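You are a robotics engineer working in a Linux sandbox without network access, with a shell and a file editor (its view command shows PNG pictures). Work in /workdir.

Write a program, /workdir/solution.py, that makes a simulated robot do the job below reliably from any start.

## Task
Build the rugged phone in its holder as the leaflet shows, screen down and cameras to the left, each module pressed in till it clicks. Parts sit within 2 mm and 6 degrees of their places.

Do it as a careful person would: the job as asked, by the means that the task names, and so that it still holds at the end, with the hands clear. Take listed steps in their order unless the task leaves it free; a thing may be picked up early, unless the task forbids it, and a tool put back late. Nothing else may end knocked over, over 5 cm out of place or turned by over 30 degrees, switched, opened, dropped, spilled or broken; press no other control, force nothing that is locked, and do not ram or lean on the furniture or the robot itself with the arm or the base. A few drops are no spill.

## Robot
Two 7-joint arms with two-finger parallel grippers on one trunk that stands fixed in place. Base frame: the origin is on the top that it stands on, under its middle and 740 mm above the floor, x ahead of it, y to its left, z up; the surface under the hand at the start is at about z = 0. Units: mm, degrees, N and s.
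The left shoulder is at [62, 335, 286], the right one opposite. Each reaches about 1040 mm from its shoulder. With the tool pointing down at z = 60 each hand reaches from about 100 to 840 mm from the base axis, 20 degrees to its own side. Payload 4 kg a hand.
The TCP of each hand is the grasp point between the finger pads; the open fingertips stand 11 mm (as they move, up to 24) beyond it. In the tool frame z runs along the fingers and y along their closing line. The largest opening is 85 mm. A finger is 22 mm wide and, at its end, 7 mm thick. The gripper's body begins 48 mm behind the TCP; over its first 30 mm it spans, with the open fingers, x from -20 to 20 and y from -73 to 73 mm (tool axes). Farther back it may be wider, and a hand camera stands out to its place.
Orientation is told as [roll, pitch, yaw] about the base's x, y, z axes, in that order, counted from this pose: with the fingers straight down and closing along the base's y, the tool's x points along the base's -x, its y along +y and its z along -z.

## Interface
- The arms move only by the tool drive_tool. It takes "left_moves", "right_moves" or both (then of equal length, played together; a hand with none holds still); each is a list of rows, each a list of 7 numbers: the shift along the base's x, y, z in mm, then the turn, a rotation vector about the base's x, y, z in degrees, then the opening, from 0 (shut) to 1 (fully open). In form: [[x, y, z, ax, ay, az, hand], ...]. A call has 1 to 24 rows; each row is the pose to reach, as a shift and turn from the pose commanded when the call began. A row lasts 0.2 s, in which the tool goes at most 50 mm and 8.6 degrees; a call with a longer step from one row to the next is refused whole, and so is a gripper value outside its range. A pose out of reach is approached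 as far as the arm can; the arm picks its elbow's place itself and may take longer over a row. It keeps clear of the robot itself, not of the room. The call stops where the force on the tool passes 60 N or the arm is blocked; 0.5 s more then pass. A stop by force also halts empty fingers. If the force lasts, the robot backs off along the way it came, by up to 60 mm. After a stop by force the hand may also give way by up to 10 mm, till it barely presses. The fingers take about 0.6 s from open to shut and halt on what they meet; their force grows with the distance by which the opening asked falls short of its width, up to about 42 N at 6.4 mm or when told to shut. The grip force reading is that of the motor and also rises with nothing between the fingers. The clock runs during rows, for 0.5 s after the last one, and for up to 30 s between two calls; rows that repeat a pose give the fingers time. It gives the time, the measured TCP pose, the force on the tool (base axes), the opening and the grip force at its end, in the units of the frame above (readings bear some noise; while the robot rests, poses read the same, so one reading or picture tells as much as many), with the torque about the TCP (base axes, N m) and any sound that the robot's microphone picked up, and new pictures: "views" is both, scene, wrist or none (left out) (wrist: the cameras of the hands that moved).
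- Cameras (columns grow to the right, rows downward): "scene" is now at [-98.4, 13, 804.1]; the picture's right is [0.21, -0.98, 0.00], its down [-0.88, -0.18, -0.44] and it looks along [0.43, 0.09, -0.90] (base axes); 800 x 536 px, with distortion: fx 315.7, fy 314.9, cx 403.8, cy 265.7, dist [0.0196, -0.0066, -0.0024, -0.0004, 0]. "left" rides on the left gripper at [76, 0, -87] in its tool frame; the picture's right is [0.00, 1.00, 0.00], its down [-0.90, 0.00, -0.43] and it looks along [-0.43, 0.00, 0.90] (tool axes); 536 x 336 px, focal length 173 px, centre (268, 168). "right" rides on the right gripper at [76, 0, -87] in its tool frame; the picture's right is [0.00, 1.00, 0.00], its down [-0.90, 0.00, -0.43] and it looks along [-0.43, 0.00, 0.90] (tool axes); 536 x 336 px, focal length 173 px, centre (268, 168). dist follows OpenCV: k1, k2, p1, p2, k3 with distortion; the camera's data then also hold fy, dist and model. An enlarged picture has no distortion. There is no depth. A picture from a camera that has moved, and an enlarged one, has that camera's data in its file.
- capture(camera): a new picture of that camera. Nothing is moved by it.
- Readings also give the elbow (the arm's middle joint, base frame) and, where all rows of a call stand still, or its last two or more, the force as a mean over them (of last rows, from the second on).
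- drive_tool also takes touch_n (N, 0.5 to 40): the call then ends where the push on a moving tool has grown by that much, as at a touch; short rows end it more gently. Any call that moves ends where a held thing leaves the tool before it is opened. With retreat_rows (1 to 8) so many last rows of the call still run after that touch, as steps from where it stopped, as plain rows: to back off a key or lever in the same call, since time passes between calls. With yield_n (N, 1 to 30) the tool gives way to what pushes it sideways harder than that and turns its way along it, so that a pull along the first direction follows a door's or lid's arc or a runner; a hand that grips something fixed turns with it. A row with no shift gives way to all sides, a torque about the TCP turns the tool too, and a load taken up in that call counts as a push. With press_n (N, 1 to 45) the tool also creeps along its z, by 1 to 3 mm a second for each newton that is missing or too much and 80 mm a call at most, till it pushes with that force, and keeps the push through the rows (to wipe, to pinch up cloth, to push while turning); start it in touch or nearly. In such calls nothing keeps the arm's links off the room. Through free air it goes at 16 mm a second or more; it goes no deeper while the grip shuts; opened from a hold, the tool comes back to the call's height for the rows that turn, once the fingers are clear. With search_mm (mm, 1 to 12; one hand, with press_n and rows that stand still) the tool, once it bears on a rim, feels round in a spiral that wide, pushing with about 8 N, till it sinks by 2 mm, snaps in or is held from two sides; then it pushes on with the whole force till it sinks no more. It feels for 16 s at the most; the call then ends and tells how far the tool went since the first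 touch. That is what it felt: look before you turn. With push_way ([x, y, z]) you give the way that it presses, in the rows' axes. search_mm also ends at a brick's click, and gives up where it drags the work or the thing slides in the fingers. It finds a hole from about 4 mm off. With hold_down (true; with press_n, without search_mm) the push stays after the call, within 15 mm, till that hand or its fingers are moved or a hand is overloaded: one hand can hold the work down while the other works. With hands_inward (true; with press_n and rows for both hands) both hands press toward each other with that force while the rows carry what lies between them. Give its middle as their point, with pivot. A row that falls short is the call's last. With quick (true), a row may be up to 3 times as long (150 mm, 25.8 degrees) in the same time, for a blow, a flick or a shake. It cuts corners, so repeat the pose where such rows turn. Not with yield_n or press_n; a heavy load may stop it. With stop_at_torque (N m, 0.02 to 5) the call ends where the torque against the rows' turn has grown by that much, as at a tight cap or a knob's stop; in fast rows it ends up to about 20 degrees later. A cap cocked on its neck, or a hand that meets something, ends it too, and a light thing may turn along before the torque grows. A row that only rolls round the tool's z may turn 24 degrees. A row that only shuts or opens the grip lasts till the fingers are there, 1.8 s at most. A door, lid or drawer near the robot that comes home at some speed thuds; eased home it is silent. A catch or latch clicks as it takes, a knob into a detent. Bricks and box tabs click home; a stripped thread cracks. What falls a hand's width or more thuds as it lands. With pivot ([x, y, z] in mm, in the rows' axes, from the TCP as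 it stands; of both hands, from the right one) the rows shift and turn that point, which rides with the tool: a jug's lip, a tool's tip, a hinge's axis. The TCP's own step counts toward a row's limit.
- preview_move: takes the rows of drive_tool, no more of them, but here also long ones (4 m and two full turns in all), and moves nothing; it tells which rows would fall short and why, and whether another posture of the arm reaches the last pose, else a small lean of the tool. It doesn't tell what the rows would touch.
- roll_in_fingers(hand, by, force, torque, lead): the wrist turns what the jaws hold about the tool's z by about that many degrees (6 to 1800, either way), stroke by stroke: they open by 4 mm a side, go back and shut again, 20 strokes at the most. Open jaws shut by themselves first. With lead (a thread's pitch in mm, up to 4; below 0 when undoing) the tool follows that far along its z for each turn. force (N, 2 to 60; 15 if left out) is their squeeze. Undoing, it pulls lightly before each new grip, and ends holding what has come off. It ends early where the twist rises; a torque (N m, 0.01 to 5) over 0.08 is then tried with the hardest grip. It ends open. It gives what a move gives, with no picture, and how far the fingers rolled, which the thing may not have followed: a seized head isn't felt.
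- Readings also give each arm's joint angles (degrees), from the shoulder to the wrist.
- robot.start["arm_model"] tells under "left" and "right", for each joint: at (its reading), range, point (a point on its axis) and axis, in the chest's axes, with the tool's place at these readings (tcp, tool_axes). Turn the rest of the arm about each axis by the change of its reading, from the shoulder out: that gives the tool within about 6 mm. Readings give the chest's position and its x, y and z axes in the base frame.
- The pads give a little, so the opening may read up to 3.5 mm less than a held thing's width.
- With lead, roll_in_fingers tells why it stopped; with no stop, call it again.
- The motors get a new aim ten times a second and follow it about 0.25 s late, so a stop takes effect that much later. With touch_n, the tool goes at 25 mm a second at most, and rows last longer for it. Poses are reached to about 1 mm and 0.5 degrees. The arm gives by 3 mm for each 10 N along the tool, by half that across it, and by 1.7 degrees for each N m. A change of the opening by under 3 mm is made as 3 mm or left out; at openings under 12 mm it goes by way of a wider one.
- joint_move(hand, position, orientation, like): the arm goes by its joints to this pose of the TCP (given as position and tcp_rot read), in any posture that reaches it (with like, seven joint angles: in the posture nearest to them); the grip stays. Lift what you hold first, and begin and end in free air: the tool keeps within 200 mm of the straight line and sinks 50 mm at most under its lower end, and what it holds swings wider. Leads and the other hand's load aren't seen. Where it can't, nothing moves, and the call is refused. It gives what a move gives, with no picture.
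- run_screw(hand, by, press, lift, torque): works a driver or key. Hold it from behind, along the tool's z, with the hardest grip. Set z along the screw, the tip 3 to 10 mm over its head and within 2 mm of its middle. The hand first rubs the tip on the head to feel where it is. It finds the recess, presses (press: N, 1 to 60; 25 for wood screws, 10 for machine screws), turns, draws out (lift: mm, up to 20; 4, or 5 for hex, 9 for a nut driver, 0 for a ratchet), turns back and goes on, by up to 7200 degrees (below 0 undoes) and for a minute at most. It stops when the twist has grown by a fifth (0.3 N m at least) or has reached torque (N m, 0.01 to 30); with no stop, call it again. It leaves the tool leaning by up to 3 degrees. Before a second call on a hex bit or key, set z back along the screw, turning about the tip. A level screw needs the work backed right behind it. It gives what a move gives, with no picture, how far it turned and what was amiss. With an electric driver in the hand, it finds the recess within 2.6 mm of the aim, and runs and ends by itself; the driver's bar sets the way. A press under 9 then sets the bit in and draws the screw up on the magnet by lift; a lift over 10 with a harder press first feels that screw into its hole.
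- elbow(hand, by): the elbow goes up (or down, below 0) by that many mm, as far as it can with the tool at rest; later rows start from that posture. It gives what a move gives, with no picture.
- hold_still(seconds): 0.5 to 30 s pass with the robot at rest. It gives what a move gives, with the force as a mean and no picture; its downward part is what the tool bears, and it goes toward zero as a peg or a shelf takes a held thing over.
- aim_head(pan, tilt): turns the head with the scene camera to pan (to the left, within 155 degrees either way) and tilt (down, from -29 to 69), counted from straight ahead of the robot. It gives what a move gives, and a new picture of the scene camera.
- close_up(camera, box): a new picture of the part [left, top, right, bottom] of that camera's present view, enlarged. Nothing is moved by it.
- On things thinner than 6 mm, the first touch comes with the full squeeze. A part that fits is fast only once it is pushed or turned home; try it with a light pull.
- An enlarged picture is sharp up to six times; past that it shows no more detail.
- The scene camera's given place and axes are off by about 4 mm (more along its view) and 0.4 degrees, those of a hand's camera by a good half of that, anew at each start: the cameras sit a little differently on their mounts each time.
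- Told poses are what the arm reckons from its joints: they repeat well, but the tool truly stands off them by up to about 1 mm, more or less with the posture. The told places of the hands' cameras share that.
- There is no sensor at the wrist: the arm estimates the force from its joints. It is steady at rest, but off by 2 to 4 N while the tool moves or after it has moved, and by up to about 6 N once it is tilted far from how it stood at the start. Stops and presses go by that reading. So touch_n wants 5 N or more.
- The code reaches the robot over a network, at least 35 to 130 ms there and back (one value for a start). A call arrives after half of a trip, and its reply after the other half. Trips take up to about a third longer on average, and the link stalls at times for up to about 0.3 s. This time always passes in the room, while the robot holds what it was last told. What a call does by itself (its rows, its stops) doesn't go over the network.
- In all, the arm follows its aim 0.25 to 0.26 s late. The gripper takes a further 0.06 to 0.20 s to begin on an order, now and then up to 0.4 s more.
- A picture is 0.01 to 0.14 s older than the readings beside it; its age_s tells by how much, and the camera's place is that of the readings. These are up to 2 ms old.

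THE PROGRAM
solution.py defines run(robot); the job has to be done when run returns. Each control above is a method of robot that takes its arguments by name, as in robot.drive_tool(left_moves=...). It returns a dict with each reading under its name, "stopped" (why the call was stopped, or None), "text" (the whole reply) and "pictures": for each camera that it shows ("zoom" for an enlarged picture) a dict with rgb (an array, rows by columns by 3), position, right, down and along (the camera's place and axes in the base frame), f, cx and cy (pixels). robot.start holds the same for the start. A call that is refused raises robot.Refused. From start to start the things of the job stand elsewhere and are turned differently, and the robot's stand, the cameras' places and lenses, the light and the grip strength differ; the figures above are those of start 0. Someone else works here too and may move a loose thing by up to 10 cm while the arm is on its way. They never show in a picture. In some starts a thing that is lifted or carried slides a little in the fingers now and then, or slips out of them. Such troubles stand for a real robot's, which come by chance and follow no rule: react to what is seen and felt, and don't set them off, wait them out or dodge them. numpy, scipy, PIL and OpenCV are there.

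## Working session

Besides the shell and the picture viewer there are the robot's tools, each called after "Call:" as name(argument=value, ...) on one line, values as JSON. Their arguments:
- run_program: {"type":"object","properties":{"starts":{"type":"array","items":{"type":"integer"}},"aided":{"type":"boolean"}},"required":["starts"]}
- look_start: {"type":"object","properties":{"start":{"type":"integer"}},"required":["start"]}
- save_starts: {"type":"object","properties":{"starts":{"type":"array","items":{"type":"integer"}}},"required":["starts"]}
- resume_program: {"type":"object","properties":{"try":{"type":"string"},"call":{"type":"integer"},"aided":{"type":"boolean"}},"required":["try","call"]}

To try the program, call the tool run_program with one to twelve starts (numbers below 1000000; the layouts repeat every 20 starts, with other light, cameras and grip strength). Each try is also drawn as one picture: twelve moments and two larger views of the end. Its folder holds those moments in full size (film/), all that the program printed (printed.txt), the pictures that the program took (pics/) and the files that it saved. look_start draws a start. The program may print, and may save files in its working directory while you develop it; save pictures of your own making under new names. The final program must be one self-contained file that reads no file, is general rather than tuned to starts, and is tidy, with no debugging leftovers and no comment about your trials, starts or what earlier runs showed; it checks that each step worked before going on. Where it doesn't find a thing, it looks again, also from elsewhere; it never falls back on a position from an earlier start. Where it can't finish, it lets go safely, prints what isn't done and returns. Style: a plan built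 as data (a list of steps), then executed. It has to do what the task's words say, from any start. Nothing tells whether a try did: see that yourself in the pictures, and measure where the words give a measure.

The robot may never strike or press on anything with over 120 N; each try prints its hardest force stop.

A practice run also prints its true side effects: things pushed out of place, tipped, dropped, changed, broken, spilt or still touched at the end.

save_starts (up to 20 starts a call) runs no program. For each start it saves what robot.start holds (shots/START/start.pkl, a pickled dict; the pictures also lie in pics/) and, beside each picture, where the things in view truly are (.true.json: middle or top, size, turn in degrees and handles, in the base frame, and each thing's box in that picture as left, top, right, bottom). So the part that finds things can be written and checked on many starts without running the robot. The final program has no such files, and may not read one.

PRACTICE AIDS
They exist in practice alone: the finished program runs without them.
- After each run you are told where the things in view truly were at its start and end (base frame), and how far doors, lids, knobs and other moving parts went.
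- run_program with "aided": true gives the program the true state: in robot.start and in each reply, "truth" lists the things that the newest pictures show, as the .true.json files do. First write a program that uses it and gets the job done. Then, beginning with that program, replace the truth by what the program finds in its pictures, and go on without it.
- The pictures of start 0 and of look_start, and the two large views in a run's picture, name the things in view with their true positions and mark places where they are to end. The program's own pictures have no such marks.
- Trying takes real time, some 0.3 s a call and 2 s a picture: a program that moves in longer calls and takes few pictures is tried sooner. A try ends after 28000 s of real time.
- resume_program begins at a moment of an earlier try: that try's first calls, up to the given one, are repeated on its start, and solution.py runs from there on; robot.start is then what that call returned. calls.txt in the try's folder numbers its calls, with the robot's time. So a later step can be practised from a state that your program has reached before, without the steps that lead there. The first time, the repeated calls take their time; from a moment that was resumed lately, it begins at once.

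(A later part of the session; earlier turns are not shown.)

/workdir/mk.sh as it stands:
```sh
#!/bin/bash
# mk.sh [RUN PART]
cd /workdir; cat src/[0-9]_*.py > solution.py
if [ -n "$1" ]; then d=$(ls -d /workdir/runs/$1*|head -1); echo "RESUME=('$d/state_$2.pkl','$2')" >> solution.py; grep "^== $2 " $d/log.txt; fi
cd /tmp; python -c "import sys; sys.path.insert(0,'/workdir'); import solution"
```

```bash
cd /workdir && sed -n 401,800p src/7_job.py; cat src/9_debug.py
```

```text
        arm, phone = grasp.arm, Model(self.built)
        tool = up(self.seat_of(step), HOVER) @ grasp.usual
        outline = self.phone.apply([(80 * i, 35 * j, z) for i in SIGNS for j in SIGNS for z in (0, 14)])
        self.bring(arm, self.vantage(arm, up(tool, 6), self.seat_of(step).p), 0)
        views = [arm.look(outline)]
        arm.stand_at(tool, FULL_OPENING)
        views.append(arm.look(outline))
        pose = self.phone
        if self.holder is None:
            found = search(MODELS["holder"], views[:1], up(pose, -BED_HEIGHT), 12, np.linspace(-4, 4, 9), 1)
            pose = up(found[0][1], BED_HEIGHT)
        pose, _ = fit_level(phone, pose, views[0], 3, (1, 1, 0.6, 0.3, 0.3, 1))
        pose, support = fit_height(phone, pose, views, 2, (1, 1, 1, 0.3, 0.3, 1))
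        self.log("phone", step, arm, views, pose, support, model=phone)
        pose = levelled(pose, step.seat, views[0], BED_HEIGHT)
        if support < DOUBTFUL or phone.gap(pose, self.holder or pose) > HOLDER_PLAY:
            return False
        self.holder, self.phone = self.holder or pose, pose
        return True

    def log(self, *args, **more):
        pass


# ---------------------------------------------------------------- fitting a part

ATTEMPTS, TOUCHES = 20, 5
LEAST_BITE = 1.5
STROKES = ((4.5, 10), (4.5, 11), (6, 13), (8, 16), (11, 20))     # of the fingers' middle, from the part's middle
RELEASE_HEIGHT, PROUD = 1.5, 1.0
ON_SEAT, NEAR_SEAT = 1.3, 5.0
FLAT, ASKEW = 0.9, 3.5
PRESS_STRIDE, PRESS_DEPTH = 3.0, 34.0     # of the aim; the arm gives by about this much
PRESS_LIMIT = 53.0


class Fitting:
    """The work on one step of the plan."""

    def __init__(self, table, step):
        self.table, self.step = table, step
        self.lie, self.guess = step.lies[0], table.places.pop(step.part, None)
        self.last_seen = self.sightings = None
        self.grasp = self.sighted = self.held = None
        self.failed, self.vain_looks, self.touches = [], [], 0

    @property
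    def arm(self):
        return self.grasp.arm

    @property
    def model(self):
        return self.lie.model

    @property
    def seat(self):
        return self.table.seat_of(self.step)

    def carry_out(self):
        for _ in range(ATTEMPTS):
            try:
                self.free_hand()
                part = self.find()
                if not self.lie.tumbled:
                    return self.fit(part)
                self.guess = None
                self.turn_over(part)
            except Missing:
                raise
            except Trouble as trouble:
                print(f"{self.step.title}: {trouble}")
        self.free_hand()
        raise Trouble("it could not be fitted")

    def find(self):
        """The pose of the part, wherever it has got to."""
        while True:
            if self.guess is None:
                self.sightings = self.sightings or self.table.sightings(self.step, self.last_seen)
                self.lie, self.guess = next(self.sightings, (None, None))
                if self.guess is None:
                    raise Missing("it is not to be seen")
            place = self.guess.p
            try:
                with self.blaming_the_grasp():
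                    return self.locate()
            except Missing as trouble:
                print(f"{self.step.title}: {trouble}")
                self.vain_looks.append((place, self.grasp))
                self.guess = None

    def fit(self, part):
        if self.model.gap(part, self.seat) > NEAR_SEAT or part.tilt > 15 or self.touches >= TOUCHES:
            self.touches = 0
            with self.blaming_the_grasp():
                self.pick(part)
                self.place()
            part = self.look_at_seat()
        while self.touches < TOUCHES:
            self.touches += 1
            if not self.is_on_seat(part):
                self.nudge(part)
            elif self.press():
                self.table.built += moved(self.model.faces, self.step.seat)
                return
            part = self.look_again()
        raise Trouble("it does not go into its seat")

    def turn_over(self, part):
        """Gives a tumbled part a quarter turn on free ground, by laying the hand back with it."""
        arm = self.arm
        with self.blaming_the_grasp():
            self.pick(part)
            laid_back = self.table.laid_back_pose(arm, self.model, part.p)
            self.carry_over(tool_pose(laid_back.p, yaw_and_lean(laid_back)[0]) @ self.held)
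            load = np.vstack([self.model.corners(self.held), finger_soles(arm.opening, arm.opening + 5)])
            release = up(laid_back, RELEASE_HEIGHT - self.table.relief(laid_back.p).clearance(laid_back.apply(load)))
            arm.go(arm.within_reach(up(release, 14)))
            arm.go(arm.within_reach(release), touch_n=12)
        self.table.log("turned", self.step, arm, extra=(arm.pose @ self.held @ self.model.own, self.grasp.pitch, arm.pose))
        self.let_go(arm.pose @ self.held)
        self.guess = None

    @contextmanager
    def blaming_the_grasp(self):
        """Makes another grasp likelier next time, unless the part was missing or has only slipped."""
        try:
            yield
        except Trouble as trouble:
            if not isinstance(trouble, Missing) and (self.held is None or self.arm.holds(self.grasp.hold.width)):
                self.failed.append(self.grasp)
            raise

    def sight_phone(self, part):
        """Measures the phone for this grasp. Where the part hides it, the last measurement stands."""
        if self.table.sight_phone(self.step, self.grasp):
            self.sighted = self.grasp.way
        elif np.linalg.norm((part.p - self.table.phone.p)[:2]) > self.model.radius:
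            raise Trouble("the phone does not look as it should")

    def locate(self):
        """Chooses a grasp, and measures the phone and the part with the hand turned that way."""
        table, step = self.table, self.step
        part, sure_of_top, self.guess = table.like_phone(self.model, self.guess), False, None
        shunned = self.failed + [grasp for place, grasp in self.vain_looks if np.linalg.norm(place - part.p) < 20]
        self.grasp = table.best_grasp(step, self.lie, part, shunned, self.sighted)
        for _ in range(5):
            way, expected = self.grasp.way, self.lie
            if way != self.sighted and not expected.tumbled:
                self.sight_phone(part)
            self.lie, part, view = table.inspect(step, expected, self.grasp, part)
            if self.lie is not expected:
                part = table.like_phone(self.model, part)
            elif expected.may_face_away and not sure_of_top:
                sure_of_top = True
                top = fit_level(step.model, part @ self.model.own, view, 0.9, (1, 1, 1, 3, 3, 3))[1]
                table.log("top", step, self.arm, [view], part @ self.model.own, top)
                if top < CLEAR:
                    part, way = part @ Pose.level(0, 0, 0, 180), None
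            self.guess, self.last_seen = part, part.p
            self.grasp = table.best_grasp(step, self.lie, part, shunned, way)
            if self.grasp.way == way:
                return part
        raise Trouble("there is no clear way to take it")

    # ---- from where it lies to its seat

    def pick(self, part):
        """Grips the part. The fingers close the last bit gently, or they may ride up over a thin one."""
        arm, hold, opening = self.arm, self.grasp.hold, self.grasp.opening
        hemmed_in = self.grasp.bite < LEAST_BITE and self.model.gap(part, self.seat) > NEAR_SEAT
        hard_to_take = len(self.failed) % 3 == 2 and not self.table.is_on_stand(self.step, part)
        if hemmed_in or hard_to_take:
            self.draw_clear(part)
            raise Trouble("it had to be drawn into the open")
        tool = part @ self.grasp.tool
        room = self.table.relief(part.p).clearance(tool.apply(finger_soles(hold.width, opening)))
        tool = up(tool, max(0, 1.3 - room))
        above = tool.shifted(part.R[:, 2] * (self.model.top + 5))
        arm.go(arm.within_reach(at_height(above, max(above.p[2], arm.aim.p[2]))), opening)
        arm.go(arm.within_reach(above))
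        arm.go(tool, touch_n=12)
        arm.settle(tool)
        if np.linalg.norm(arm.pose.p - tool.p) > 2:
            raise Trouble("the hand does not get down to it")
        if opening > hold.width + NEARLY_SHUT + 3:
            arm.set_opening(hold.width + NEARLY_SHUT)
        if room < 1.3:
            arm.rest_on_ground(3.2)
        arm.set_opening(hold.width - SQUEEZE)
        self.table.log("gripped", self.step, arm, extra=(part.inverse() @ arm.pose, hold.closing, self.grasp.pitch, opening))
        if not arm.holds(hold.width):
            raise Trouble("the fingers missed it")
        held = arm.pose.inverse() @ part
        roll = np.degrees(np.arcsin(held.R[1, 2]))
        self.held, self.sightings = Pose(held.p, turn((-roll, 0, 0)) @ held.R), None

    def stroke(self, start, end, depth):
        """Takes the part along under a light touch of the shut fingertips."""
        arm = self.arm
        arm.go(arm.within_reach(up(start, 12)), 0)
        arm.go(up(start, -depth), stride=4)
        arm.go(up(end, -depth), stride=0.8)
        arm.go(arm.within_reach(up(end, 12)), stride=5)

    def draw_clear(self, part):
        """Strokes the part away from what hems it in. On the table it follows only about half of each stroke."""
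        arm, bearing = self.arm, self.table.way_out(self.model, part, self.grasp)
        way, top = turn((0, 0, bearing))[:, 0], part.apply((0, 0, self.model.top))
        tools = [tool_pose(top + (0, 0, tip_reach(0)), bearing + 90 * side) for side in SIGNS]
        tool = arm.within_reach(min(tools, key=lambda pose: self.table.awkwardness(arm, pose)))
        self.table.bring(arm, up(tool, 30), 0)
        self.table.log("drag", self.step, arm, extra=(bearing, self.grasp.bite, tool))
        for start, end in STROKES:
            self.stroke(tool.shifted(start * way), tool.shifted(end * way), 1.5)
        self.guess = part.shifted(0.5 * STROKES[-1][1] * way)

    def carry_over(self, place):
        self.arm.follow(self.table.low_path(self.arm, self.model, self.held, place))

    def look_in_hand(self):
        """Measures the part between the fingers. Returns how far it has moved there."""
        arm, before = self.arm, self.held
        if not arm.holds(self.grasp.hold.width):
            raise Trouble("it slipped out of the fingers")
        view = arm.look(self.model.corners(arm.pose @ before, 10))
        held, support = fit_in_hand(self.model, before, view, self.grasp.pinch)
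        self.table.log("in hand", self.step, arm, [view], view.tool @ held, support, before.inverse() @ held)
        if support < DOUBTFUL:
            raise Trouble("it cannot be made out between the fingers")
        self.held = held
        return np.linalg.norm(self.model.corners(held) - self.model.corners(before), axis=1).mean()

    def over(self, place, height):
        """The tool's pose for holding the part over a place."""
        return self.arm.within_reach(up(place, height) @ self.held.inverse())

    def lowest_over(self, place):
        """The lowest pose over a place at which the fingers can open."""
        width = self.grasp.hold.width
        soles = self.over(place, 0).apply(finger_soles(width, width + 5))
        return self.over(place, max(RELEASE_HEIGHT, 0.4 - self.table.relief(place.p).clearance(soles)))

    def place(self):
        """Takes the part over its seat, sees how it sits in the fingers, and lets go just above the seat."""
        arm = self.arm
        self.carry_over(self.seat)
        self.look_in_hand()
        for _ in range(4):
            release = self.lowest_over(self.seat)
            arm.go(at_height(release, max(arm.aim.p[2], release.p[2] + 5)), stride=10)
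            arm.go(up(release, 5), stride=8)
            arm.go(release, stride=2.5)
            arm.settle(release)
            self.table.log("down", self.step, arm, extra=(release.inverse() @ arm.pose, release.p[2] - self.over(self.seat, 0).p[2]))
            if self.look_in_hand() < 0.7:
                break
            arm.go(up(arm.aim, 6))
        self.let_go(self.seat)

    def let_go(self, place):
        self.arm.set_opening(self.grasp.hold.width + 5)
        self.held, self.guess, self.last_seen = None, place, place.p
        self.arm.go(self.arm.within_reach(up(self.arm.aim, HOVER - 2)), stride=8)

    def set_down(self, place):
        """Brings the held part down on a place, and tells whether that worked."""
        try:
            if np.linalg.norm(((self.arm.pose @ self.held).p - place.p)[:2]) > CARRY_STRIDE:
                self.carry_over(place)
            self.arm.go(self.lowest_over(place), touch_n=10)
            return True
        except Trouble as trouble:
            print(f"{self.step.title}: {trouble}")
            return False

    def free_hand(self):
        """After a trouble, sets down what is still held and lifts the hand clear."""
        if self.grasp is None:
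            return
        arm = self.arm
        if self.held is not None:
            part = arm.pose @ self.held
            below = np.r_[part.p[:2], self.table.relief(part.p).under(part.apply(self.model.footprint())).max()]
            for spot in (self.table.free_spots(arm, self.model, part.p)[0][0], below):
                if arm.holds(self.grasp.hold.width) and self.set_down(Pose.level(*spot, part.yaw)):
                    break
            if arm.holds(self.grasp.hold.width):
                return self.let_go(arm.pose @ self.held)
        if self.held is not None:
            self.held, self.guess, self.last_seen = None, None, (arm.pose @ self.held).p
        if arm.opening_aim > 0:
            arm.set_opening(max(arm.opening, self.grasp.hold.width + 3.5))
        arm.go(arm.within_reach(at_height(arm.aim, max(arm.aim.p[2], 85))), stride=10)

    # ---- on the seat

    def look_at_seat(self):
        """The pose of the part on its seat, or on the rim round it."""
        model, middle = self.model, (0, 0, self.model.level)
        view = self.arm.look(model.corners(self.seat, 6))
        resting = up(self.seat, PROUD if self.step.clicks else 0)
        pose, support = fit_level(model, resting, view, 4.5, (1, 1, 0.4, 2, 2, 3))
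        pose = best_yaw(model, slid_to_height(pose, middle, view, resting.p[2] + model.level), view)
        self.table.log("seated", self.step, self.arm, [view], pose, support, self.seat.inverse() @ pose)
        if merit_of(model, pose, [view], support) < DOUBTFUL or model.gap(pose, self.seat) > NEAR_SEAT:
            raise Trouble("it has not landed on its seat")
        return pose

    def look_again(self):
        self.arm.stand_at(up(self.touching(self.seat), HOVER), 30)
        return self.look_at_seat()

    def is_on_seat(self, part):
        """Whether the part lies well enough to be pressed. With each touch a little less is asked."""
        amiss = max(self.model.gap(part, self.seat) / ON_SEAT, abs(wrap(part.yaw - self.seat.yaw)) / ASKEW)
        return self.arm.clicked or amiss < 1 + 0.15 * (self.touches - 1)

    def touching(self, part):
        """The tool with its shut fingertips on the point that is pressed."""
        poses = [Pose.level(*part.p, part.yaw) @ self.step.touch.tool(flip) for flip in (0, 180)]
        return self.arm.within_reach(min(poses, key=lambda pose: self.table.awkwardness(self.arm, pose)
                                         - 10 * pose.R[:, 0] @ self.arm.aim.R[:, 0]))

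    def nudge(self, part):
        """Drags the part from the rim onto its seat."""
        start = self.touching(part)
        end = at_height(self.seat, part.p[2]) @ Pose.level(*part.p, part.yaw).inverse() @ start
        self.stroke(start, end, 2.5)

    def press(self):
        """Presses the part harder and harder, and tells whether it clicked or, if it has no catch, lies flat."""
        arm, touch = self.arm, self.touching(self.seat)
        arm.go(arm.within_reach(up(touch, 12)), 0)
        arm.go(up(touch, 3))
        depth, last = (PRESS_STRIDE, False) if self.step.clicks else (2 * PRESS_STRIDE, True)
        while depth < PRESS_DEPTH:
            arm.drive([up(touch, -depth)] * 2)
            self.table.log("press", self.step, arm, extra=(touch.inverse() @ arm.pose, arm.push))
            if last or arm.push > PRESS_LIMIT:
                break
            depth, last = depth + PRESS_STRIDE * (1 if arm.push < PRESS_LIMIT - 8 else 0.4), arm.clicked
        arm.go(arm.within_reach(up(touch, 12)), stride=5)
        return arm.clicked if self.step.clicks else self.look_again().tilt < FLAT


def run(robot):
    arms, to_do = [Arm(robot, side) for side in ("left", "right")], list(PLAN)
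    table = Table(arms)
    try:
        for arm in arms:
            arm.park()
            arm.calibrate()
        table.find_holder()
        table.survey(PLAN)
        while to_do:
            for arm in arms:
                arm.clicked = False
            Fitting(table, to_do[0]).carry_out()
            to_do.pop(0)
    except Trouble as trouble:
        print(f"Stopped at the {to_do[0].title}: {trouble}. Not fitted:", ", ".join(step.title for step in to_do))
    for arm in arms:
        with suppress(Trouble):
            arm.park()


# ---- DEBUG
from dataclasses import astuple as _astuple
import pickle, time as _time, traceback as _tb
np.set_printoptions(precision=2, suppress=True, linewidth=200)
_F=open('log.txt','w'); _T0=_time.time(); _PRESS=[]; _CALLS=[0]
def _p(*a):
    if _PRESS: _F.write('\n'); _PRESS.clear()
    _F.write(' '.join(map(str,a))+'\n'); _F.flush()
_print=print
def print(*a): _p('PRINT',*a)
def _pack(v): return dict(png=cv2.imencode('.png',v.rgb)[1],f=v.f,cx=v.centre[0],cy=v.centre[1],p=v.camera.p,R=v.camera.R,blinds=[(b.p,b.R,h) for b,h in v.blinds])
def _s(x):
    if isinstance(x,Pose):
        r=turn_vector(x.R); return '[%.2f %.2f %.2f | %.1f %.1f %.1f]'%(*x.p,*r) if np.linalg.norm(r)<90 else '[%.2f %.2f %.2f | t%.1f]'%(*x.p,180-x.tilt)
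    if isinstance(x,tuple): return ' '.join(map(_s,x))
    if isinstance(x,float): return '%.2f'%x
    return str(x)
def _log(self,tag,step,arm,views=(),pose=None,support=None,extra=None,model=None):
    r=arm.reading
    if tag=='press':
        _F.write(('%s press [%.1f %.1f] '%(step.part,*extra[0].p[:2]) if _PRESS[-1:]!=[step.part] else '')+'%.1f:%.0f%s '%(extra[0].p[2],extra[1],r.get('heard') or '')); _PRESS.append(step.part); return
    _p(f"{r['time_s']:.0f}",step.part,tag,arm.side[0],
       '' if pose is None else '(%.1f %.1f %.2f y%.1f t%.1f) s=%.2f'%(*pose.p,pose.yaw,pose.tilt,support),'' if extra is None else _s(extra),
       '' if views else 'w%.1f g%.0f F%s'%(arm.opening,r[arm.side+'_finger_force'],np.round(r[arm.side+'_wrist_force']).astype(int)))
    if views:
        with open('views.pkl','ab') as f:
            pickle.dump(dict(t=r['time_s'],tag=tag,part=step.part,side=arm.side,views=[_pack(v) for v in views],p=pose.p,R=pose.R,support=support,tool=(views[-1].tool.p,views[-1].tool.R),opening=arm.opening,faces=[_astuple(x) for x in (model or step.model).faces],edges=(model or step.model).edges),f)
Table.log=_log
_survey=Table.survey
def _survey2(self,*a):
    _survey(self,*a)
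    _p('survey',round(_time.time()-_T0),'phone',_s(self.phone),len(self.mats),len(self.places),{n:(*np.round(p.p[:2]).astype(int).tolist(),round(p.yaw)) for n,p in self.places.items()})
Table.survey=_survey2
_hits=Table.hits
def _hits2(self,models,areas,foot,**k):
    if not models: return []
    out=_hits(self,models,areas,foot,**k); K=list(models); lost=isinstance(K[0],Lie)
    if areas is not _LAST[0]:
        with open('scans.pkl','ab') as f: pickle.dump(dict(t=self.arms[0].reading['time_s'],foot=foot,areas=[([_pack(v) for v in V],c,r) for V,c,r in areas]),f)
        _LAST[0]=areas; _LAST[1]+=1
    if lost: _p('HITS',_LAST[1]-1,[(K.index(n),*np.round(p.p).astype(int).tolist(),round(p.yaw),round(p.tilt),round(c,2)) for c,n,p in out[:4]])
    return out
_LAST=[None,0]
Table.hits=_hits2
_P=lambda x:(x.p,x.R)
_init=Fitting.__init__
def _init2(self,table,step):
    pickle.dump(dict(call=_CALLS[0],phone=_P(table.phone),places={n:_P(x) for n,x in table.places.items()},stands={n:_P(x) for n,x in table.stands.items()},
        mats=[(_P(p),_astuple(f)) for p,f in table.mats],start={k:v for k,v in table.arms[0].robot.start.items()},
        arms=[dict(aim=_P(a.aim),mount=_P(a.mount),opening_aim=a.opening_aim,told={k:_P(v) for k,v in a.told_mounts.items()},parked=a.parked,reading={k:v for k,v in a.reading.items() if k!='pictures'}) for a in table.arms]),open(f'state_{step.part}.pkl','wb'))
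    _p('==',step.part,'call',_CALLS[0],'real',round(_time.time()-_T0))
    _init(self,table,step)
Fitting.__init__=_init2
RESUME=None; GUESS=None; VERBOSE=(); ONLY=None
_run=run
def run(robot):
    state=None
    if RESUME:
        state=pickle.load(open(RESUME[0],'rb')); _CALLS[0]=state['call']
        k=[s.part for s in PLAN].index(RESUME[1]); done=[s.part for s in PLAN[:k]]
        def restore(self,*a):
            Arm.park=_park; Table.survey=_survey2; self.built=moved(FACES["holder"],(0,0,-BED_HEIGHT))
            self.phone=Pose(*state['phone']); self.holder=self.phone if k else None; self.places={n:Pose(*x) for n,x in state['places'].items()}; self.stands={n:Pose(*x) for n,x in state['stands'].items()}
            self.mats=[(Pose(*p),Face(*f)) for p,f in state['mats']]
            for a,d in zip(self.arms,state['arms']):
                a.aim=Pose(*d['aim']); a.mount=Pose(*d['mount']); a.opening_aim=d['opening_aim']; a.told_mounts={k:Pose(*v) for k,v in d['told'].items()}; a.parked=PARKING_RADIUS if d['parked'] else None; a.reading=d['reading']
            for s in PLAN[:k]: self.built+=moved(s.model.faces,s.seat)
            if GUESS:
                self.places[RESUME[1]]=Pose.level(*GUESS)
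                for a in self.arms:
                    a.reading=robot.start; a.aim=a.pose; a.opening_aim=a.opening; a.parked=None
        Table.survey=restore; _park=Arm.park; Table.find_holder=Arm.park=Arm.calibrate=lambda self:None
        _co=Fitting.carry_out
        Fitting.__init__=lambda self,table,step: setattr(self,'step',step) if step.part in done else _init2(self,table,step)
        Fitting.carry_out=lambda self: None if self.step.part in done else _co(self)
    class Spy:
        start=state['start'] if state else robot.start
        def __getattr__(self,k):
            v=getattr(robot,k)
            if k=='Refused' or not callable(v): return v
            def call(**a):
                _CALLS[0]+=1
                try: r=v(**a)
                except robot.Refused as e:
                    _p('REFUSED',k,str(e)[:200]); raise
                names=[f.name for f in _tb.extract_stack()]
                if k=='preview_move': return r
                if k=='drive_tool' and set(VERBOSE)&set(names):
                    h='left' if 'left_moves' in a else 'right'; _p('   V',_CALLS[0],names[-4:-2],np.round(a[h+'_moves'][-1],2)[[0,1,2,6]],np.array(r[h+'_position']),'w',r[h+'_opening'],'g',r[h+'_finger_force'],'F',r[h+'_wrist_force'])
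                if r.get('stopped') or 'reach' in r['text'] or 'short' in r['text']: _p('STOPPED',r.get('time_s'),k,names[-6:-1],str(r['stopped'])[:70] if r['stopped'] else ([l[:300] for l in r['text'].split('\n') if 'reach' in l or 'short' in l],[r[h+'_joint angles'] for h in('left','right') if r[h+'_position'][2]<300]),[np.round(r[h+'_position']) for h in('left','right') if r[h+'_position'][2]<300])
                if r.get('heard') and (r['heard']!='snap' or 'press' not in names): _p('HEARD',r['heard'],'call',_CALLS[0],names[-5:-1])
                return r
            return call
    if ONLY:
        _i3=Fitting.__init__; names=[s.part for s in PLAN]
        def _i4(self,table,step):
            if names.index(step.part)>names.index(ONLY): raise Trouble('enough')
            _i3(self,table,step)
        Fitting.__init__=_i4
    _run(Spy()); _p('END real',round(_time.time()-_T0),'rss',__import__('resource').getrusage(0).ru_maxrss//1024)
```

```bash
cd /workdir && ./mk.sh 061_start120 motor && echo "ONLY='motor'" >> solution.py && grep -n "motor" runs/061_start120*/log.txt | head -60 | cut -c1-220; cat exp/tumble.py
```

```text
== motor call 142 real 471
1:survey 322 phone [373.19 -24.11 20.00 | 0.0 0.0 -88.6] 2 20 {'frame': (246, -40, -93), 'cover': (461, -107, -91), 'grip': (351, -291, 93), 'window': (234, -327, 96), 'coil': (219, -266, 95), 'speaker': (157, 145, 77), 
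33:== motor call 142 real 471
34:242 motor phone r (373.9 -19.4 19.86 y-89.9 t0.1) s=0.97  
35:248 motor first r (181.6 245.6 13.00 y-99.9 t0.0) s=0.97  
36:251 motor second r (181.4 245.5 14.21 y-99.9 t0.2) s=0.98 0 
37:260 motor gripped r  [0.06 3.33 24.70 | t7.8] u 8 19 w8.8 g29 F[1 0 0]
39:PRINT coin motor: the right arm did not finish a move: stopped in row 8 (right hand): the held thing left the tool; the commanded pose is now the measured one
41:293 motor first l (350.4 102.0 2.00 y-80.1 t0.0) s=0.76  
42:296 motor second l (350.7 103.2 -0.44 y-80.1 t1.0) s=0.86 1 
43:314 motor gripped l  [5.00 0.23 26.40 | t30.1] v -30 19.00 w8.8 g29 F[ 2 -1 -1]
44:321 motor turned l  [362.13 124.94 18.72 | t92.1] -30 [363.70 147.20 22.90 | t62.0] w8.8 g29 F[-1 -1  0]
46:352 motor first l (362.3 117.7 2.00 y-84.8 t0.0) s=0.76  
47:355 motor second l (362.3 118.3 0.76 y-88.7 t0.1) s=0.79 1 
48:373 motor gripped l  [5.96 0.29 26.50 | t30.1] v -30 19.00 w8.8 g30 F[ 2  0 -1]
49:380 motor turned l  [357.60 125.24 18.04 | t91.8] -30 [359.30 147.60 23.30 | t61.7] w8.8 g30 F[-2 -2  0]
51:411 motor first l (357.4 116.5 2.00 y-94.8 t0.0) s=0.77  
52:414 motor second l (357.6 117.4 -0.15 y-94.7 t0.9) s=0.81 1 
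53:428 motor gripped l  [5.18 -0.18 26.30 | t30.0] v -30 19.00 w8.8 g18 F[1 0 2]
54:435 motor turned l  [353.42 123.32 18.33 | t92.1] -30 [354.90 145.50 22.70 | t62.1] w8.8 g18 F[ 0 -1  0]
56:468 motor first l (355.2 124.6 2.00 y-87.9 t0.0) s=0.45  
57:471 motor second l (353.5 124.1 -2.23 y-15.8 t1.7) s=0.46 1 
58:PRINT coin motor: what lies there is something else
59:486 motor first r (379.6 64.7 26.00 y-90.0 t0.0) s=0.72  
60:489 motor second r (378.8 68.3 37.84 y-85.1 t0.4) s=0.29 2 
61:PRINT coin motor: what lies there is something else
62:504 motor first l (290.8 79.4 13.00 y-79.6 t0.0) s=0.33  
63:507 motor second l (277.7 111.6 3.50 y-19.7 t2.7) s=0.35 0 
64:PRINT coin motor: what lies there is something else
65:522 motor first r (381.2 60.6 13.00 y-90.0 t0.0) s=0.71  
66:524 motor second r (380.4 68.8 44.23 y-90.6 t2.2) s=0.27 2 
67:PRINT coin motor: what lies there is something else
69:551 motor first l (414.2 70.2 2.00 y-100.2 t0.0) s=0.37  
70:554 motor second l (414.9 70.9 4.93 y7.2 t8.9) s=0.32 0 
71:PRINT coin motor: what lies there is something else
72:572 motor first r (353.5 109.6 2.00 y-90.0 t0.0) s=0.43  
73:575 motor second r (354.1 120.1 -6.08 y-15.9 t5.0) s=0.29 1 
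74:PRINT coin motor: what lies there is something else
75:589 motor first l (271.6 11.2 13.00 y-95.0 t0.0) s=0.49  
76:592 motor second l (274.2 8.7 1.64 y-1.5 t0.7) s=0.42 2 
77:PRINT coin motor: what lies there is something else
78:604 motor first l (297.9 90.8 13.00 y-94.6 t0.0) s=0.50  
79:607 motor second l (294.8 90.3 0.82 y-102.5 t5.6) s=0.31 1 
80:PRINT coin motor: what lies there is something else
83:676 motor first r (359.9 121.8 -1.99 y-89.9 t28.0) s=0.31  
84:679 motor second r (356.0 124.1 -1.36 y84.5 t3.2) s=0.54 2 
85:PRINT coin motor: what lies there is something else
86:694 motor first r (170.7 206.4 26.00 y-97.9 t0.0) s=0.50  
87:697 motor second r (169.4 195.3 -0.41 y-19.7 t2.1) s=0.27 0 
88:PRINT coin motor: what lies there is something else
89:715 motor phone l (372.3 -20.0 20.36 y-90.0 t0.3) s=0.91  
90:718 motor first l (332.3 68.1 13.00 y-94.0 t0.0) s=0.45  
91:721 motor second l (331.9 71.7 2.98 y-94.1 t1.6) s=0.39 0 
92:PRINT coin motor: what lies there is something else
93:731 motor first l (415.2 68.8 13.00 y-85.0 t0.0) s=0.46  
94:734 motor second l (414.3 71.4 3.17 y-95.0 t3.1) s=0.38 0 
95:PRINT coin motor: what lies there is something else
97:758 motor first r (332.1 70.1 2.00 y-89.8 t0.0) s=0.40  
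98:761 motor second r (321.8 68.4 2.96 y0.0 t3.3) s=0.40 2 
99:PRINT coin motor: what lies there is something else
100:779 motor phone l (372.8 -19.9 20.16 y-90.0 t0.1) s=0.96  

# ---- experiment: make parts tumble; go on with the next part after a failure
_rng=[None]; _todo={}; TUMBLE_P=0.6; SEED=0
TUMBLE=('antenna','earpiece','motor','speaker','card','shield','small','medium','large','ribbon','link','coil','grip','reader','window')
_i5=Fitting.__init__
def _i6(self,table,step):
    _i5(self,table,step); st=table.arms[0].robot.start
    if _rng[0] is None: _rng[0]=np.random.default_rng(int(abs(st['left_position'][0]*1000+st['right_position'][1]*77))+SEED)
    _todo[step.part]=step.part in TUMBLE and _rng[0].random()<TUMBLE_P
    if _todo[step.part]: self.lie=replace(self.lie,pitch=-24)
Fitting.__init__=_i6
_carry=Fitting.carry_over
def _carry2(self,place):
    arm,rng=self.arm,_rng[0]
    if not _todo.get(self.step.part): return _carry(self,place)
    _todo[self.step.part]=False
    poses=self.table.low_path(arm,self.model,self.held,place)
    k=int(rng.integers(2,len(poses))); aim=arm.opening_aim
    arm.follow(poses[:k+1])
    tips=arm.aim.apply((0,0,20)); yaw=yaw_and_lean(arm.aim)[0]
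    g=self.table.relief(tips).under(tips+grid(np.arange(-70,71,3),2)).max()
    arm.go(arm.within_reach(up(arm.aim,25)))
    T=tool_pose((*tips[:2],max(g+8,tips[2]+3)),yaw,(0,rng.uniform(55,66)))@Pose((11,0,-20))
    arm.go(arm.within_reach(T))
    _p('DROP',self.step.part,k,len(poses),_s(arm.pose@self.held),'phone uv',np.round(self.table.phone.inverse().apply((arm.pose@self.held).p)))
    arm.set_opening(aim+7); arm.drive([up(arm.aim,15)]*3); arm.set_opening(aim)
    raise Trouble('dropped on purpose')
Fitting.carry_over=_carry2
_co2=Fitting.carry_out
def _co3(self):
    try: _co2(self)
    except Trouble as t:
        _p('PRINT Stopped at',self.step.part+':',t)
        if self.step.part not in TUMBLE: raise
Fitting.carry_out=_co3
```

Call:
resume_program(try="061_start120", call=142)

```text
start 120: the program ran to its end; ended at 298 s after 44 calls; force stops 0; side effects: none; picture: runs/062_start120/film.png
truly, at the start (base frame, mm): screen frame middle [247.0, -41.0, 16.0], turned -91.0 degrees; earpiece middle [254.0, 281.0, 16.0], turned -111.0 degrees; main board middle [304.0, -188.0, 16.0], turned -88.0 degrees; charge board middle [314.0, 267.0, 16.0], turned -99.0 degrees; loudspeaker middle [157.0, 144.0, 16.0], turned -102.0 degrees; copper shield middle [290.0, 165.0, 15.0], turned -106.0 degrees; card module middle [169.0, 195.0, 15.0], turned -98.0 degrees; large camera middle [241.0, 231.0, 17.0], turned -105.0 degrees; medium camera middle [193.0, 296.0, 16.0], turned -111.0 degrees; small camera middle [277.0, 115.0, 16.0], turned -103.0 degrees; phone cell middle [220.0, -189.0, 17.0], turned -90.0 degrees; charging coil middle [218.0, -265.0, 14.0], turned -87.0 degrees; red power link middle [228.0, 174.0, 17.0], turned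 -104.0 degrees; orange bridge ribbon middle [298.0, -292.0, 17.0], turned -91.0 degrees; green back cover middle [460.0, -107.0, 7.0], turned -91.0 degrees; camera window middle [233.0, -327.0, 15.0], turned -85.0 degrees
truly, at the end (base frame, mm): screen frame middle [373.0, -20.0, 23.0], turned -90.0 degrees; vibration coin motor middle [355.0, 48.0, 26.0], turned -144.0 degrees; earpiece middle [373.0, 48.0, 27.0], turned -90.0 degrees; main board middle [304.0, -188.0, 16.0], turned -88.0 degrees; charge board middle [314.0, 267.0, 16.0], turned -99.0 degrees; loudspeaker middle [157.0, 144.0, 16.0], turned -102.0 degrees; copper shield middle [290.0, 165.0, 15.0], turned -106.0 degrees; card module middle [169.0, 195.0, 15.0], turned -98.0 degrees; large camera middle [241.0, 231.0, 17.0], turned -105.0 degrees; medium camera middle [193.0, 296.0, 16.0], turned -111.0 degrees; phone cell middle [220.0, -189.0, 17.0], turned -90.0 degrees; charging coil middle [218.0, -265.0, 14.0], turned -87.0 degrees; red power link middle [228.0, 174.0, 17.0], turned -104.0 degrees; orange bridge ribbon middle [298.0, -292.0, 17.0], turned -91.0 degrees; green back cover middle [460.0, -107.0, 7.0], turned -91.0 degrees; camera window middle [233.0, -327.0, 15.0], turned -85.0 degrees
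```

```bash
cd /workdir && ./mk.sh && cat exp/tumble.py >> solution.py && cat dev/sum.sh && ls runs | tail -50 | tr '\n' ' '; df -h /workdir | tail -1
```

```text
#!/bin/bash
cd /workdir
for d in runs/$1_*; do echo "$(basename $d): $(grep -c '^==' $d/log.txt) steps; snaps $(grep -o 'snap' $d/log.txt | wc -l); max $(grep -o ':[0-9]*snap' $d/log.txt | tr -d ':snap' | sort -n | tail -1); seated looks $(grep -c seated $d/log.txt)"; grep "PRINT\|HEARD\|REFUSED" $d/log.txt | sed 's/the \(left\|right\) arm did not finish a move: stopped in row [0-9]* ([a-z]* hand)://; s/; the commanded.*//' | cut -c1-150; done
051_start88 051_start89 051_start90 051_start91 051_start92 051_start93 051_start94 051_start95 051_start96 051_start97 051_start98 051_start99 052_start96 053_start96 054_start0 054_start11 054_start12 054_start16 054_start3 054_start9 055_start100 055_start101 055_start102 055_start103 055_start104 055_start105 055_start106 055_start107 055_start108 055_start109 055_start110 055_start111 056_start109 057_start109 058_start109 059_start66 060_start59 061_start112 061_start113 061_start114 061_start115 061_start116 061_start117 061_start118 061_start119 061_start120 061_start121 061_start122 061_start123 062_start120 /dev/vda        252G   15G   67G  18% /
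```

Call:
run_program(starts=[120,101,106,113])

```text
start 120: the program ran to its end; ended at 2031 s after 1286 calls; force stops 0; side effects: none; picture: runs/063_start120/film.png
truly, at the start (base frame, mm): screen frame middle [247.0, -41.0, 16.0], turned -91.0 degrees; earpiece middle [254.0, 281.0, 16.0], turned -111.0 degrees; main board middle [304.0, -188.0, 16.0], turned -88.0 degrees; charge board middle [314.0, 267.0, 16.0], turned -99.0 degrees; loudspeaker middle [157.0, 144.0, 16.0], turned -102.0 degrees; copper shield middle [290.0, 165.0, 15.0], turned -106.0 degrees; card module middle [169.0, 195.0, 15.0], turned -98.0 degrees; large camera middle [241.0, 231.0, 17.0], turned -105.0 degrees; medium camera middle [193.0, 296.0, 16.0], turned -111.0 degrees; small camera middle [277.0, 115.0, 16.0], turned -103.0 degrees; phone cell middle [220.0, -189.0, 17.0], turned -90.0 degrees; charging coil middle [218.0, -265.0, 14.0], turned -87.0 degrees; red power link middle [228.0, 174.0, 17.0], turned -104.0 degrees; orange bridge ribbon middle [298.0, -292.0, 17.0], turned -91.0 degrees; green back cover middle [460.0, -107.0, 7.0], turned -91.0 degrees; camera window middle [233.0, -327.0, 15.0], turned -85.0 degrees
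truly, at the end (base frame, mm): screen frame middle [373.0, -20.0, 23.0], turned -90.0 degrees; green back cover middle [373.0, -20.0, 31.0], turned -90.0 degrees; camera window middle [373.0, 31.0, 38.0], turned -89.0 degrees; fingerprint reader middle [373.0, 4.0, 38.0], turned -118.0 degrees; orange finger grip middle [373.0, -48.0, 38.0], turned -90.0 degrees

start 101: the program ran to its end; ended at 3012 s after 1789 calls; force stops 0; side effects: none; picture: runs/063_start101/film.png
truly, at the start (base frame, mm): screen frame middle [240.0, 130.0, 16.0], turned -67.0 degrees; earpiece middle [274.0, 520.0, 16.0], turned -108.0 degrees; antenna block middle [324.0, 457.0, 16.0], turned -108.0 degrees; main board middle [349.0, -25.0, 16.0], turned -95.0 degrees; charge board middle [334.0, 508.0, 16.0], turned -97.0 degrees; loudspeaker middle [183.0, 379.0, 16.0], turned -100.0 degrees; copper shield middle [314.0, 406.0, 15.0], turned -103.0 degrees; card module middle [193.0, 430.0, 15.0], turned -96.0 degrees; large camera middle [264.0, 469.0, 17.0], turned -102.0 degrees; small camera middle [304.0, 355.0, 16.0], turned -101.0 degrees; phone cell middle [265.0, -17.0, 17.0], turned -96.0 degrees; charging coil middle [254.0, -92.0, 14.0], turned -93.0 degrees; red power link middle [252.0, 412.0, 17.0], turned -102.0 degrees; orange bridge ribbon middle [331.0, -128.0, 17.0], turned -97.0 degrees; green back cover middle [464.0, 255.0, 7.0], turned -73.0 degrees; camera window middle [262.0, -155.0, 15.0], turned -91.0 degrees
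truly, at the end (base frame, mm): screen frame middle [373.0, 180.0, 23.0], turned -90.0 degrees; earpiece middle [373.0, 247.0, 27.0], turned -90.0 degrees; antenna block middle [391.0, 247.0, 27.0], turned -90.0 degrees; charge board middle [386.0, 121.0, 27.0], turned -90.0 degrees; copper shield middle [390.0, 211.0, 28.0], turned -91.0 degrees; small camera middle [389.0, 231.0, 29.0], turned -90.0 degrees; green back cover middle [373.0, 180.0, 31.0], turned -90.0 degrees; camera window middle [373.0, 231.0, 38.0], turned -90.0 degrees; fingerprint reader middle [373.0, 204.0, 38.0], turned -112.0 degrees; orange finger grip middle [373.0, 152.0, 38.0], turned 90.0 degrees

start 106: the program ran to its end; ended at 2510 s after 1562 calls; force stops 0; side effects: none; picture: runs/063_start106/film.png
truly, at the start (base frame, mm): screen frame middle [209.0, -41.0, 16.0], turned -108.0 degrees; vibration coin motor middle [210.0, 242.0, 15.0], turned -70.0 degrees; earpiece middle [245.0, 315.0, 16.0], turned -73.0 degrees; antenna block middle [323.0, 293.0, 16.0], turned -73.0 degrees; main board middle [363.0, -236.0, 16.0], turned -85.0 degrees; charge board middle [302.0, 340.0, 16.0], turned -61.0 degrees; loudspeaker middle [253.0, 147.0, 16.0], turned -64.0 degrees; copper shield middle [345.0, 246.0, 15.0], turned -68.0 degrees; card module middle [232.0, 194.0, 15.0], turned -60.0 degrees; large camera middle [267.0, 267.0, 17.0], turned -67.0 degrees; medium camera middle [189.0, 289.0, 16.0], turned -73.0 degrees; small camera middle [366.0, 198.0, 16.0], turned -65.0 degrees; phone cell middle [279.0, -242.0, 17.0], turned -87.0 degrees; charging coil middle [280.0, -318.0, 14.0], turned -84.0 degrees; red power link middle [291.0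, 215.0, 17.0], turned -66.0 degrees; orange bridge ribbon middle [362.0, -340.0, 17.0], turned -88.0 degrees
truly, at the end (base frame, mm): screen frame middle [373.0, -20.0, 23.0], turned -90.0 degrees; main board middle [373.0, 15.0, 27.0], turned -90.0 degrees; copper shield middle [390.0, 11.0, 28.0], turned -91.0 degrees; small camera middle [389.0, 31.0, 29.0], turned -89.0 degrees; green back cover middle [373.0, -20.0, 31.0], turned -90.0 degrees; camera window middle [373.0, 31.0, 38.0], turned -90.0 degrees; fingerprint reader middle [373.0, 4.0, 38.0], turned 90.0 degrees; orange finger grip middle [373.0, -48.0, 38.0], turned -90.0 degrees

start 113: the program ran to its end; ended at 1750 s after 1140 calls; force stops 0; side effects: none; picture: runs/063_start113/film.png
truly, at the start (base frame, mm): screen frame middle [236.0, -35.0, 16.0], turned -80.0 degrees; earpiece middle [269.0, 315.0, 16.0], turned -73.0 degrees; antenna block middle [347.0, 292.0, 16.0], turned -73.0 degrees; main board middle [328.0, -262.0, 16.0], turned -127.0 degrees; charge board middle [326.0, 340.0, 16.0], turned -62.0 degrees; loudspeaker middle [276.0, 147.0, 16.0], turned -64.0 degrees; copper shield middle [368.0, 245.0, 15.0], turned -68.0 degrees; card module middle [255.0, 194.0, 15.0], turned -61.0 degrees; large camera middle [291.0, 267.0, 17.0], turned -67.0 degrees; medium camera middle [213.0, 289.0, 16.0], turned -73.0 degrees; small camera middle [390.0, 198.0, 16.0], turned -66.0 degrees; phone cell middle [262.0, -211.0, 17.0], turned -129.0 degrees; charging coil middle [212.0, -268.0, 14.0], turned -126.0 degrees; red power link middle [314.0, 214.0, 17.0], turned -66.0 degrees; orange bridge ribbon middle [258.0, -339.0, 17.0], turned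 -130.0 degrees; green back cover middle [467.0, -46.0, 7.0], turned -80.0 degrees
truly, at the end (base frame, mm): screen frame middle [373.0, -20.0, 23.0], turned -90.0 degrees; earpiece middle [373.0, 48.0, 27.0], turned -90.0 degrees; antenna block middle [391.0, 48.0, 27.0], turned -90.0 degrees; main board middle [373.0, 16.0, 27.0], turned -91.0 degrees; charge board middle [386.0, -78.0, 27.0], turned -90.0 degrees; loudspeaker middle [360.0, -78.0, 27.0], turned -90.0 degrees; copper shield middle [390.0, 12.0, 28.0], turned -90.0 degrees; large camera middle [357.0, 32.0, 29.0], turned -89.0 degrees; small camera middle [390.0, 31.0, 29.0], turned -90.0 degrees; phone cell middle [373.0, -38.0, 28.0], turned -90.0 degrees; red power link middle [359.0, -9.0, 29.0], turned -90.0 degrees; green back cover middle [373.0, -20.0, 31.0], turned -90.0 degrees; camera window middle [373.0, 31.0, 38.0], turned -90.0 degrees; fingerprint reader middle [373.0, 4.0, 38.0], turned 122.0 degrees; orange finger grip middle [373.0, -48.0, 38.0], turned -90.0 degrees
```

```bash
cd /workdir && for d in runs/063_*; do echo "$(basename $d): drops $(grep -c DROP $d/log.txt) turned $(grep -c ' turned ' $d/log.txt) snaps $(grep -o snap $d/log.txt | wc -l)"; grep "PRINT\|HEARD\|REFUSED" $d/log.txt | grep -v "on purpose" | sed 's/the \(left\|right\) arm did not finish a move: stopped in row [0-9]* ([a-z]* hand)://; s/; the commanded.*//' | cut -c1-130 | uniq -c; done
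```

```text
063_start101: drops 6 turned 12 snaps 19
      1 PRINT antenna block: the left arm did not finish a move: out of reach
      3 PRINT coin motor: what lies there is something else
      1 REFUSED joint_move it found no way there; nothing moved
      1 PRINT coin motor: the left arm did not finish a move: out of reach
      2 PRINT coin motor: what lies there is something else
      1 PRINT loudspeaker: the left arm did not finish a move: out of reach
      1 PRINT card module: the left arm did not finish a move: out of reach
      1 PRINT copper shield: the left arm did not finish a move: out of reach
      1 PRINT small camera: the left arm did not finish a move: out of reach
      1 PRINT camera window: what lies there is something else
063_start106: drops 5 turned 6 snaps 19
      1 PRINT antenna block: the right arm did not finish a move: out of reach
      1 PRINT coin motor: the left arm did not finish a move: out of reach
      1 PRINT loudspeaker: the right arm did not finish a move: out of reach
      1 PRINT medium camera: the left arm did not finish a move: out of reach
      1 PRINT large camera: the left arm did not finish a move: out of reach
      1 PRINT bridge ribbon:  the held thing left the tool
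      1 PRINT finger grip: what lies there is something else
      1 PRINT fingerprint reader: the fingers missed it
      2 PRINT fingerprint reader: what lies there is something else
      1 PRINT camera window: the right arm did not finish a move: out of reach
063_start113: drops 1 turned 0 snaps 19
      1 PRINT coin motor: the left arm did not finish a move: out of reach
      1 PRINT coin motor: what lies there is something else
      1 PRINT loudspeaker: the right arm did not finish a move: out of reach
      1 PRINT small camera:  the arm was blocked
      1 PRINT charging coil: the right arm did not finish a move: out of reach
      4 PRINT fingerprint reader: what lies there is something else
      1 PRINT camera window: the right arm did not finish a move: out of reach
063_start120: drops 3 turned 4 snaps 19
      1 PRINT coin motor: the left arm did not finish a move: out of reach
      1 PRINT small camera: it is not where it was seen
      1 PRINT medium camera: the left arm did not finish a move: out of reach
      1 PRINT large camera:  the arm was blocked (arm near the robot's body)
      1 PRINT charging coil: the right arm did not finish a move: out of reach
      1 PRINT camera window: the right arm did not finish a move: out of reach
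      1 PRINT camera window:  the arm was blocked
```

```bash
cd /workdir && grep -h "STOPPED" runs/063_*/log.txt | cut -c1-120 | sed 's/STOPPED [0-9.]* //' | cut -c1-75 | sort | uniq -c; grep "motor" runs/063_start101/log.txt | cut -c1-170 | sed -n 2,70p
```

```text
      1 drive_tool ['bring', 'travel', 'go', 'follow', 'drive'] (["left hand out of
      1 drive_tool ['place', '_carry2', 'go', 'follow', 'drive'] (["left hand out o
      3 drive_tool ['place', '_carry2', 'go', 'follow', 'drive'] (["right hand out 
     10 drive_tool ['place', '_carry2', 'go', 'follow', 'drive'] (['left hand out o
      5 drive_tool ['place', '_carry2', 'go', 'follow', 'drive'] (['right hand out 
      1 drive_tool ['place', '_carry2', 'go', 'follow', 'drive'] stopped in row 14 
      1 drive_tool ['place', '_carry2', 'go', 'follow', 'drive'] stopped in row 15 
      2 drive_tool ['set_down', '_carry2', 'carry_over', 'follow', 'drive'] stopped
== motor call 370 real 638
654 motor phone l (373.1 179.9 20.28 y-90.0 t0.1) s=0.93  
661 motor first l (202.3 481.4 13.00 y-99.9 t0.0) s=0.95  
664 motor second l (202.7 481.6 13.60 y-99.9 t1.1) s=0.98 0 
673 motor gripped l  [-0.13 2.94 26.30 | t24.1] u -24 19 w8.8 g28 F[0 3 1]
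DROP motor 9 32 [269.29 436.38 54.88 | t87.5] phone uv [-256. -104.   35.]
PRINT coin motor: dropped on purpose
710 motor first l (291.2 455.1 13.00 y-94.8 t0.0) s=0.77  
713 motor second l (286.9 445.5 5.59 y-94.8 t0.5) s=0.86 1 
734 motor gripped l  [-5.65 -0.08 26.40 | t30.1] v -30 19.00 w8.8 g28 F[-1  2  3]
744 motor turned l  [399.35 436.78 17.84 | t92.3] -30 [382.70 451.70 22.60 | t62.2] w8.8 g27 F[-1 -2  2]
771 motor first l (399.6 438.3 2.00 y-27.1 t0.0) s=0.46  
774 motor second l (399.4 436.5 -0.03 y-37.1 t0.1) s=0.53 2 
PRINT coin motor: what lies there is something else
survey 804 phone [373.06 179.94 20.00 | 0.0 0.0 -90.0] 2 17 {'cover': (465, 256, -72), 'grip': (382, -133, 86), 'window': (262, -155, 88), 'coil': (254, -93, 86), 'speake
834 motor first l (211.8 484.1 13.00 y-79.8 t0.0) s=0.37  
837 motor second l (201.6 480.8 -0.22 y-103.7 t4.4) s=0.35 0 
PRINT coin motor: what lies there is something else
872 motor first l (415.9 269.4 13.00 y-94.5 t0.0) s=0.48  
875 motor second l (413.8 270.9 3.99 y-84.4 t5.7) s=0.43 0 
PRINT coin motor: what lies there is something else
890 motor phone l (373.2 179.6 20.49 y-90.0 t0.1) s=0.89  
PRINT coin motor: the left arm did not finish a move: out of reach
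905 motor phone l (373.2 180.2 20.67 y-90.0 t0.2) s=0.95  
910 motor first l (334.4 269.7 13.00 y-94.6 t0.0) s=0.47  
914 motor second l (332.5 270.9 5.38 y-102.6 t4.5) s=0.40 0 
PRINT coin motor: what lies there is something else
933 motor first r (405.9 269.2 13.00 y-99.6 t0.0) s=0.46  
936 motor second r (413.6 271.4 5.23 y-8.0 t1.6) s=0.40 0 
PRINT coin motor: what lies there is something else
962 motor first l (399.9 438.5 2.00 y-27.1 t0.0) s=0.44  
966 motor second l (399.4 436.7 0.34 y-37.4 t0.2) s=0.66 2 
966 motor top l (401.1 435.3 4.50 y-37.4 t90.0) s=0.51  
980 motor first l (399.0 436.4 0.00 y142.6 t0.0) s=0.45  
983 motor second l (399.3 436.6 0.46 y142.6 t0.2) s=0.69 2 
998 motor gripped l  [-7.35 0.01 26.80 | t18.0] v -18 19.00 w8.8 g29 F[0 2 1]
1008 motor turned l  [395.99 436.98 9.94 | t170.0] -18 [391.60 417.10 22.90 | t62.0] w8.8 g29 F[2 2 4]
1032 motor first l (396.1 437.0 2.00 y-85.0 t0.0) s=0.92  
1034 motor second l (396.2 437.2 1.41 y-85.0 t0.4) s=0.98 0 
1045 motor gripped l  [-0.16 0.09 24.50 | t0.2] u 0 19 w8.8 g29 F[-1  3  0]
1051 motor in hand l (355.0 248.1 37.96 y-89.9 t1.0) s=0.92 [-0.22 0.27 0.00 | 0.9 0.3 0.0] 
1058 motor down l  [0.03 0.03 -0.05 | 0.1 0.2 -0.1] 2.35 w8.8 g28 F[-2  2 -1]
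1058 motor in hand l (355.0 247.7 26.69 y-89.9 t1.7) s=0.98 [0.03 -0.18 -0.00 | -1.8 -0.2 0.0] 
1062 motor seated l (355.2 247.8 25.00 y-90.5 t1.4) s=1.00 [-0.15 0.08 1.00 | -1.4 0.2 -0.5] 
motor press [0.4 0.2] -0.2:8snap -0.1:16 
```

```bash
cd /workdir/dev && cat show.py; ls; cat ds3.py par.sh
```

```text
from lib import *
run=sys.argv[1]; ims=[];names=[]
R=records(run); S=int(sys.argv[2])
for spec in sys.argv[3:]:
    part,tag,*opt=spec.split(':')
    for r in R:
        if part in(r['part'],'*') and r['tag'].startswith(tag):
            m=Model([Face(*f) for f in r['faces']],360,r.get('edges')); pose=Pose(r['p'],r['R'])
            for v in map(unpack2,r['views'][-1:] if 'l' in opt else r['views']):
                try: P=pose.apply(visible_edges(m,pose,v)[0])
                except Trouble: P=pose.apply(m.edges[0])
                im=overlay(v,P if 'n' not in opt else P[:0],2)
                if 'f' not in opt: im=crop(v,im,m.corners(pose),2,22)
                k=S/max(im.shape[:2]); ims.append(cv2.resize(im,None,fx=k,fy=k,interpolation=cv2.INTER_AREA if k<1 else cv2.INTER_CUBIC)); names.append(f"{r['part']} {r['tag']} {r['support']:.2f}")
ims,names=ims[:int(__import__('os').environ.get('N',12))],names
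mont(ims,min(len(ims),max(1,1500//S)),'../pics/a.png',names)
b2.py
b3.py
base.py
bundle.py
cv1.py
cv2_.py
cv3.py
det.py
ds.pkl
ds.py
ds2.pkl
ds2.py
ds3.py
e1.py
ed.py
ev.py
f1.py
f2.py
f3.py
f4.py
f5.py
f6.py
fit.py
fp.py
full.py
land.py
layouts.py
lib.py
lie1.py
lie2.py
m1.py
m2.py
m3.py
m4.py
m5.py
mkset.py
new.txt
new2.txt
new3.txt
o1.py
old.txt
par.sh
plansim.py
rect.py
rise.py
routes.py
s1.py
s2.py
s3.py
s4.py
s5.py
s6.py
s7.py
s8.py
scanshow.py
show.py
snaps.py
sum.py
sum.sh
t1.py
t2.py
t3.py
t4.py
vis.py
y1.py
y2.py
y3.py
y4.py
z1.py
z2.py
z3.py
z4.py
from full import *
D=pickle.load(open('ds2.pkl','rb')); out={}
TRUE={8,9,13,17,*range(25,40),42,43,44,45}
EXP={39:2,42:2,43:0,44:2,45:0,30:0,17:1}
for i,o in enumerate(D):
    if len(sys.argv)>2 and i%2!=int(sys.argv[2]): continue
    t0=time.time()
    t,step=load(o['run'],o['part']); V=[unpack2(v) for v in o['views']]
    lie=step.lies[min(EXP.get(i,o['lie']),len(step.lies)-1)]
    guess=Pose(o['first']['p'],o['first']['R']); guess=Pose.level(*guess.p,guess.yaw)
    early=score,pose,first=t.glimpse(lie.model,V[0],guess)
    if score<0.7: score,pose,first=best_first([early,t.glimpse(lie.model,V[1],guess)])[0]
    l,merit,pose=t.best_lie(step,lie,pose,V if first is V[0] else V[::-1])
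    print('%2d'%i,'T' if i in TRUE else '-',o['part'][:4],'g%.2f L%d m%.2f z%.1f t%.0f %.0fs'%(score,step.lies.index(l),merit,pose.p[2],pose.tilt,time.time()-t0),flush=True)
export OMP_NUM_THREADS=1 OPENBLAS_NUM_THREADS=1
python ds3.py x 0 > /tmp/p0 & python ds3.py x 1 > /tmp/p1; wait; sort -n /tmp/p0 /tmp/p1 > $1
```

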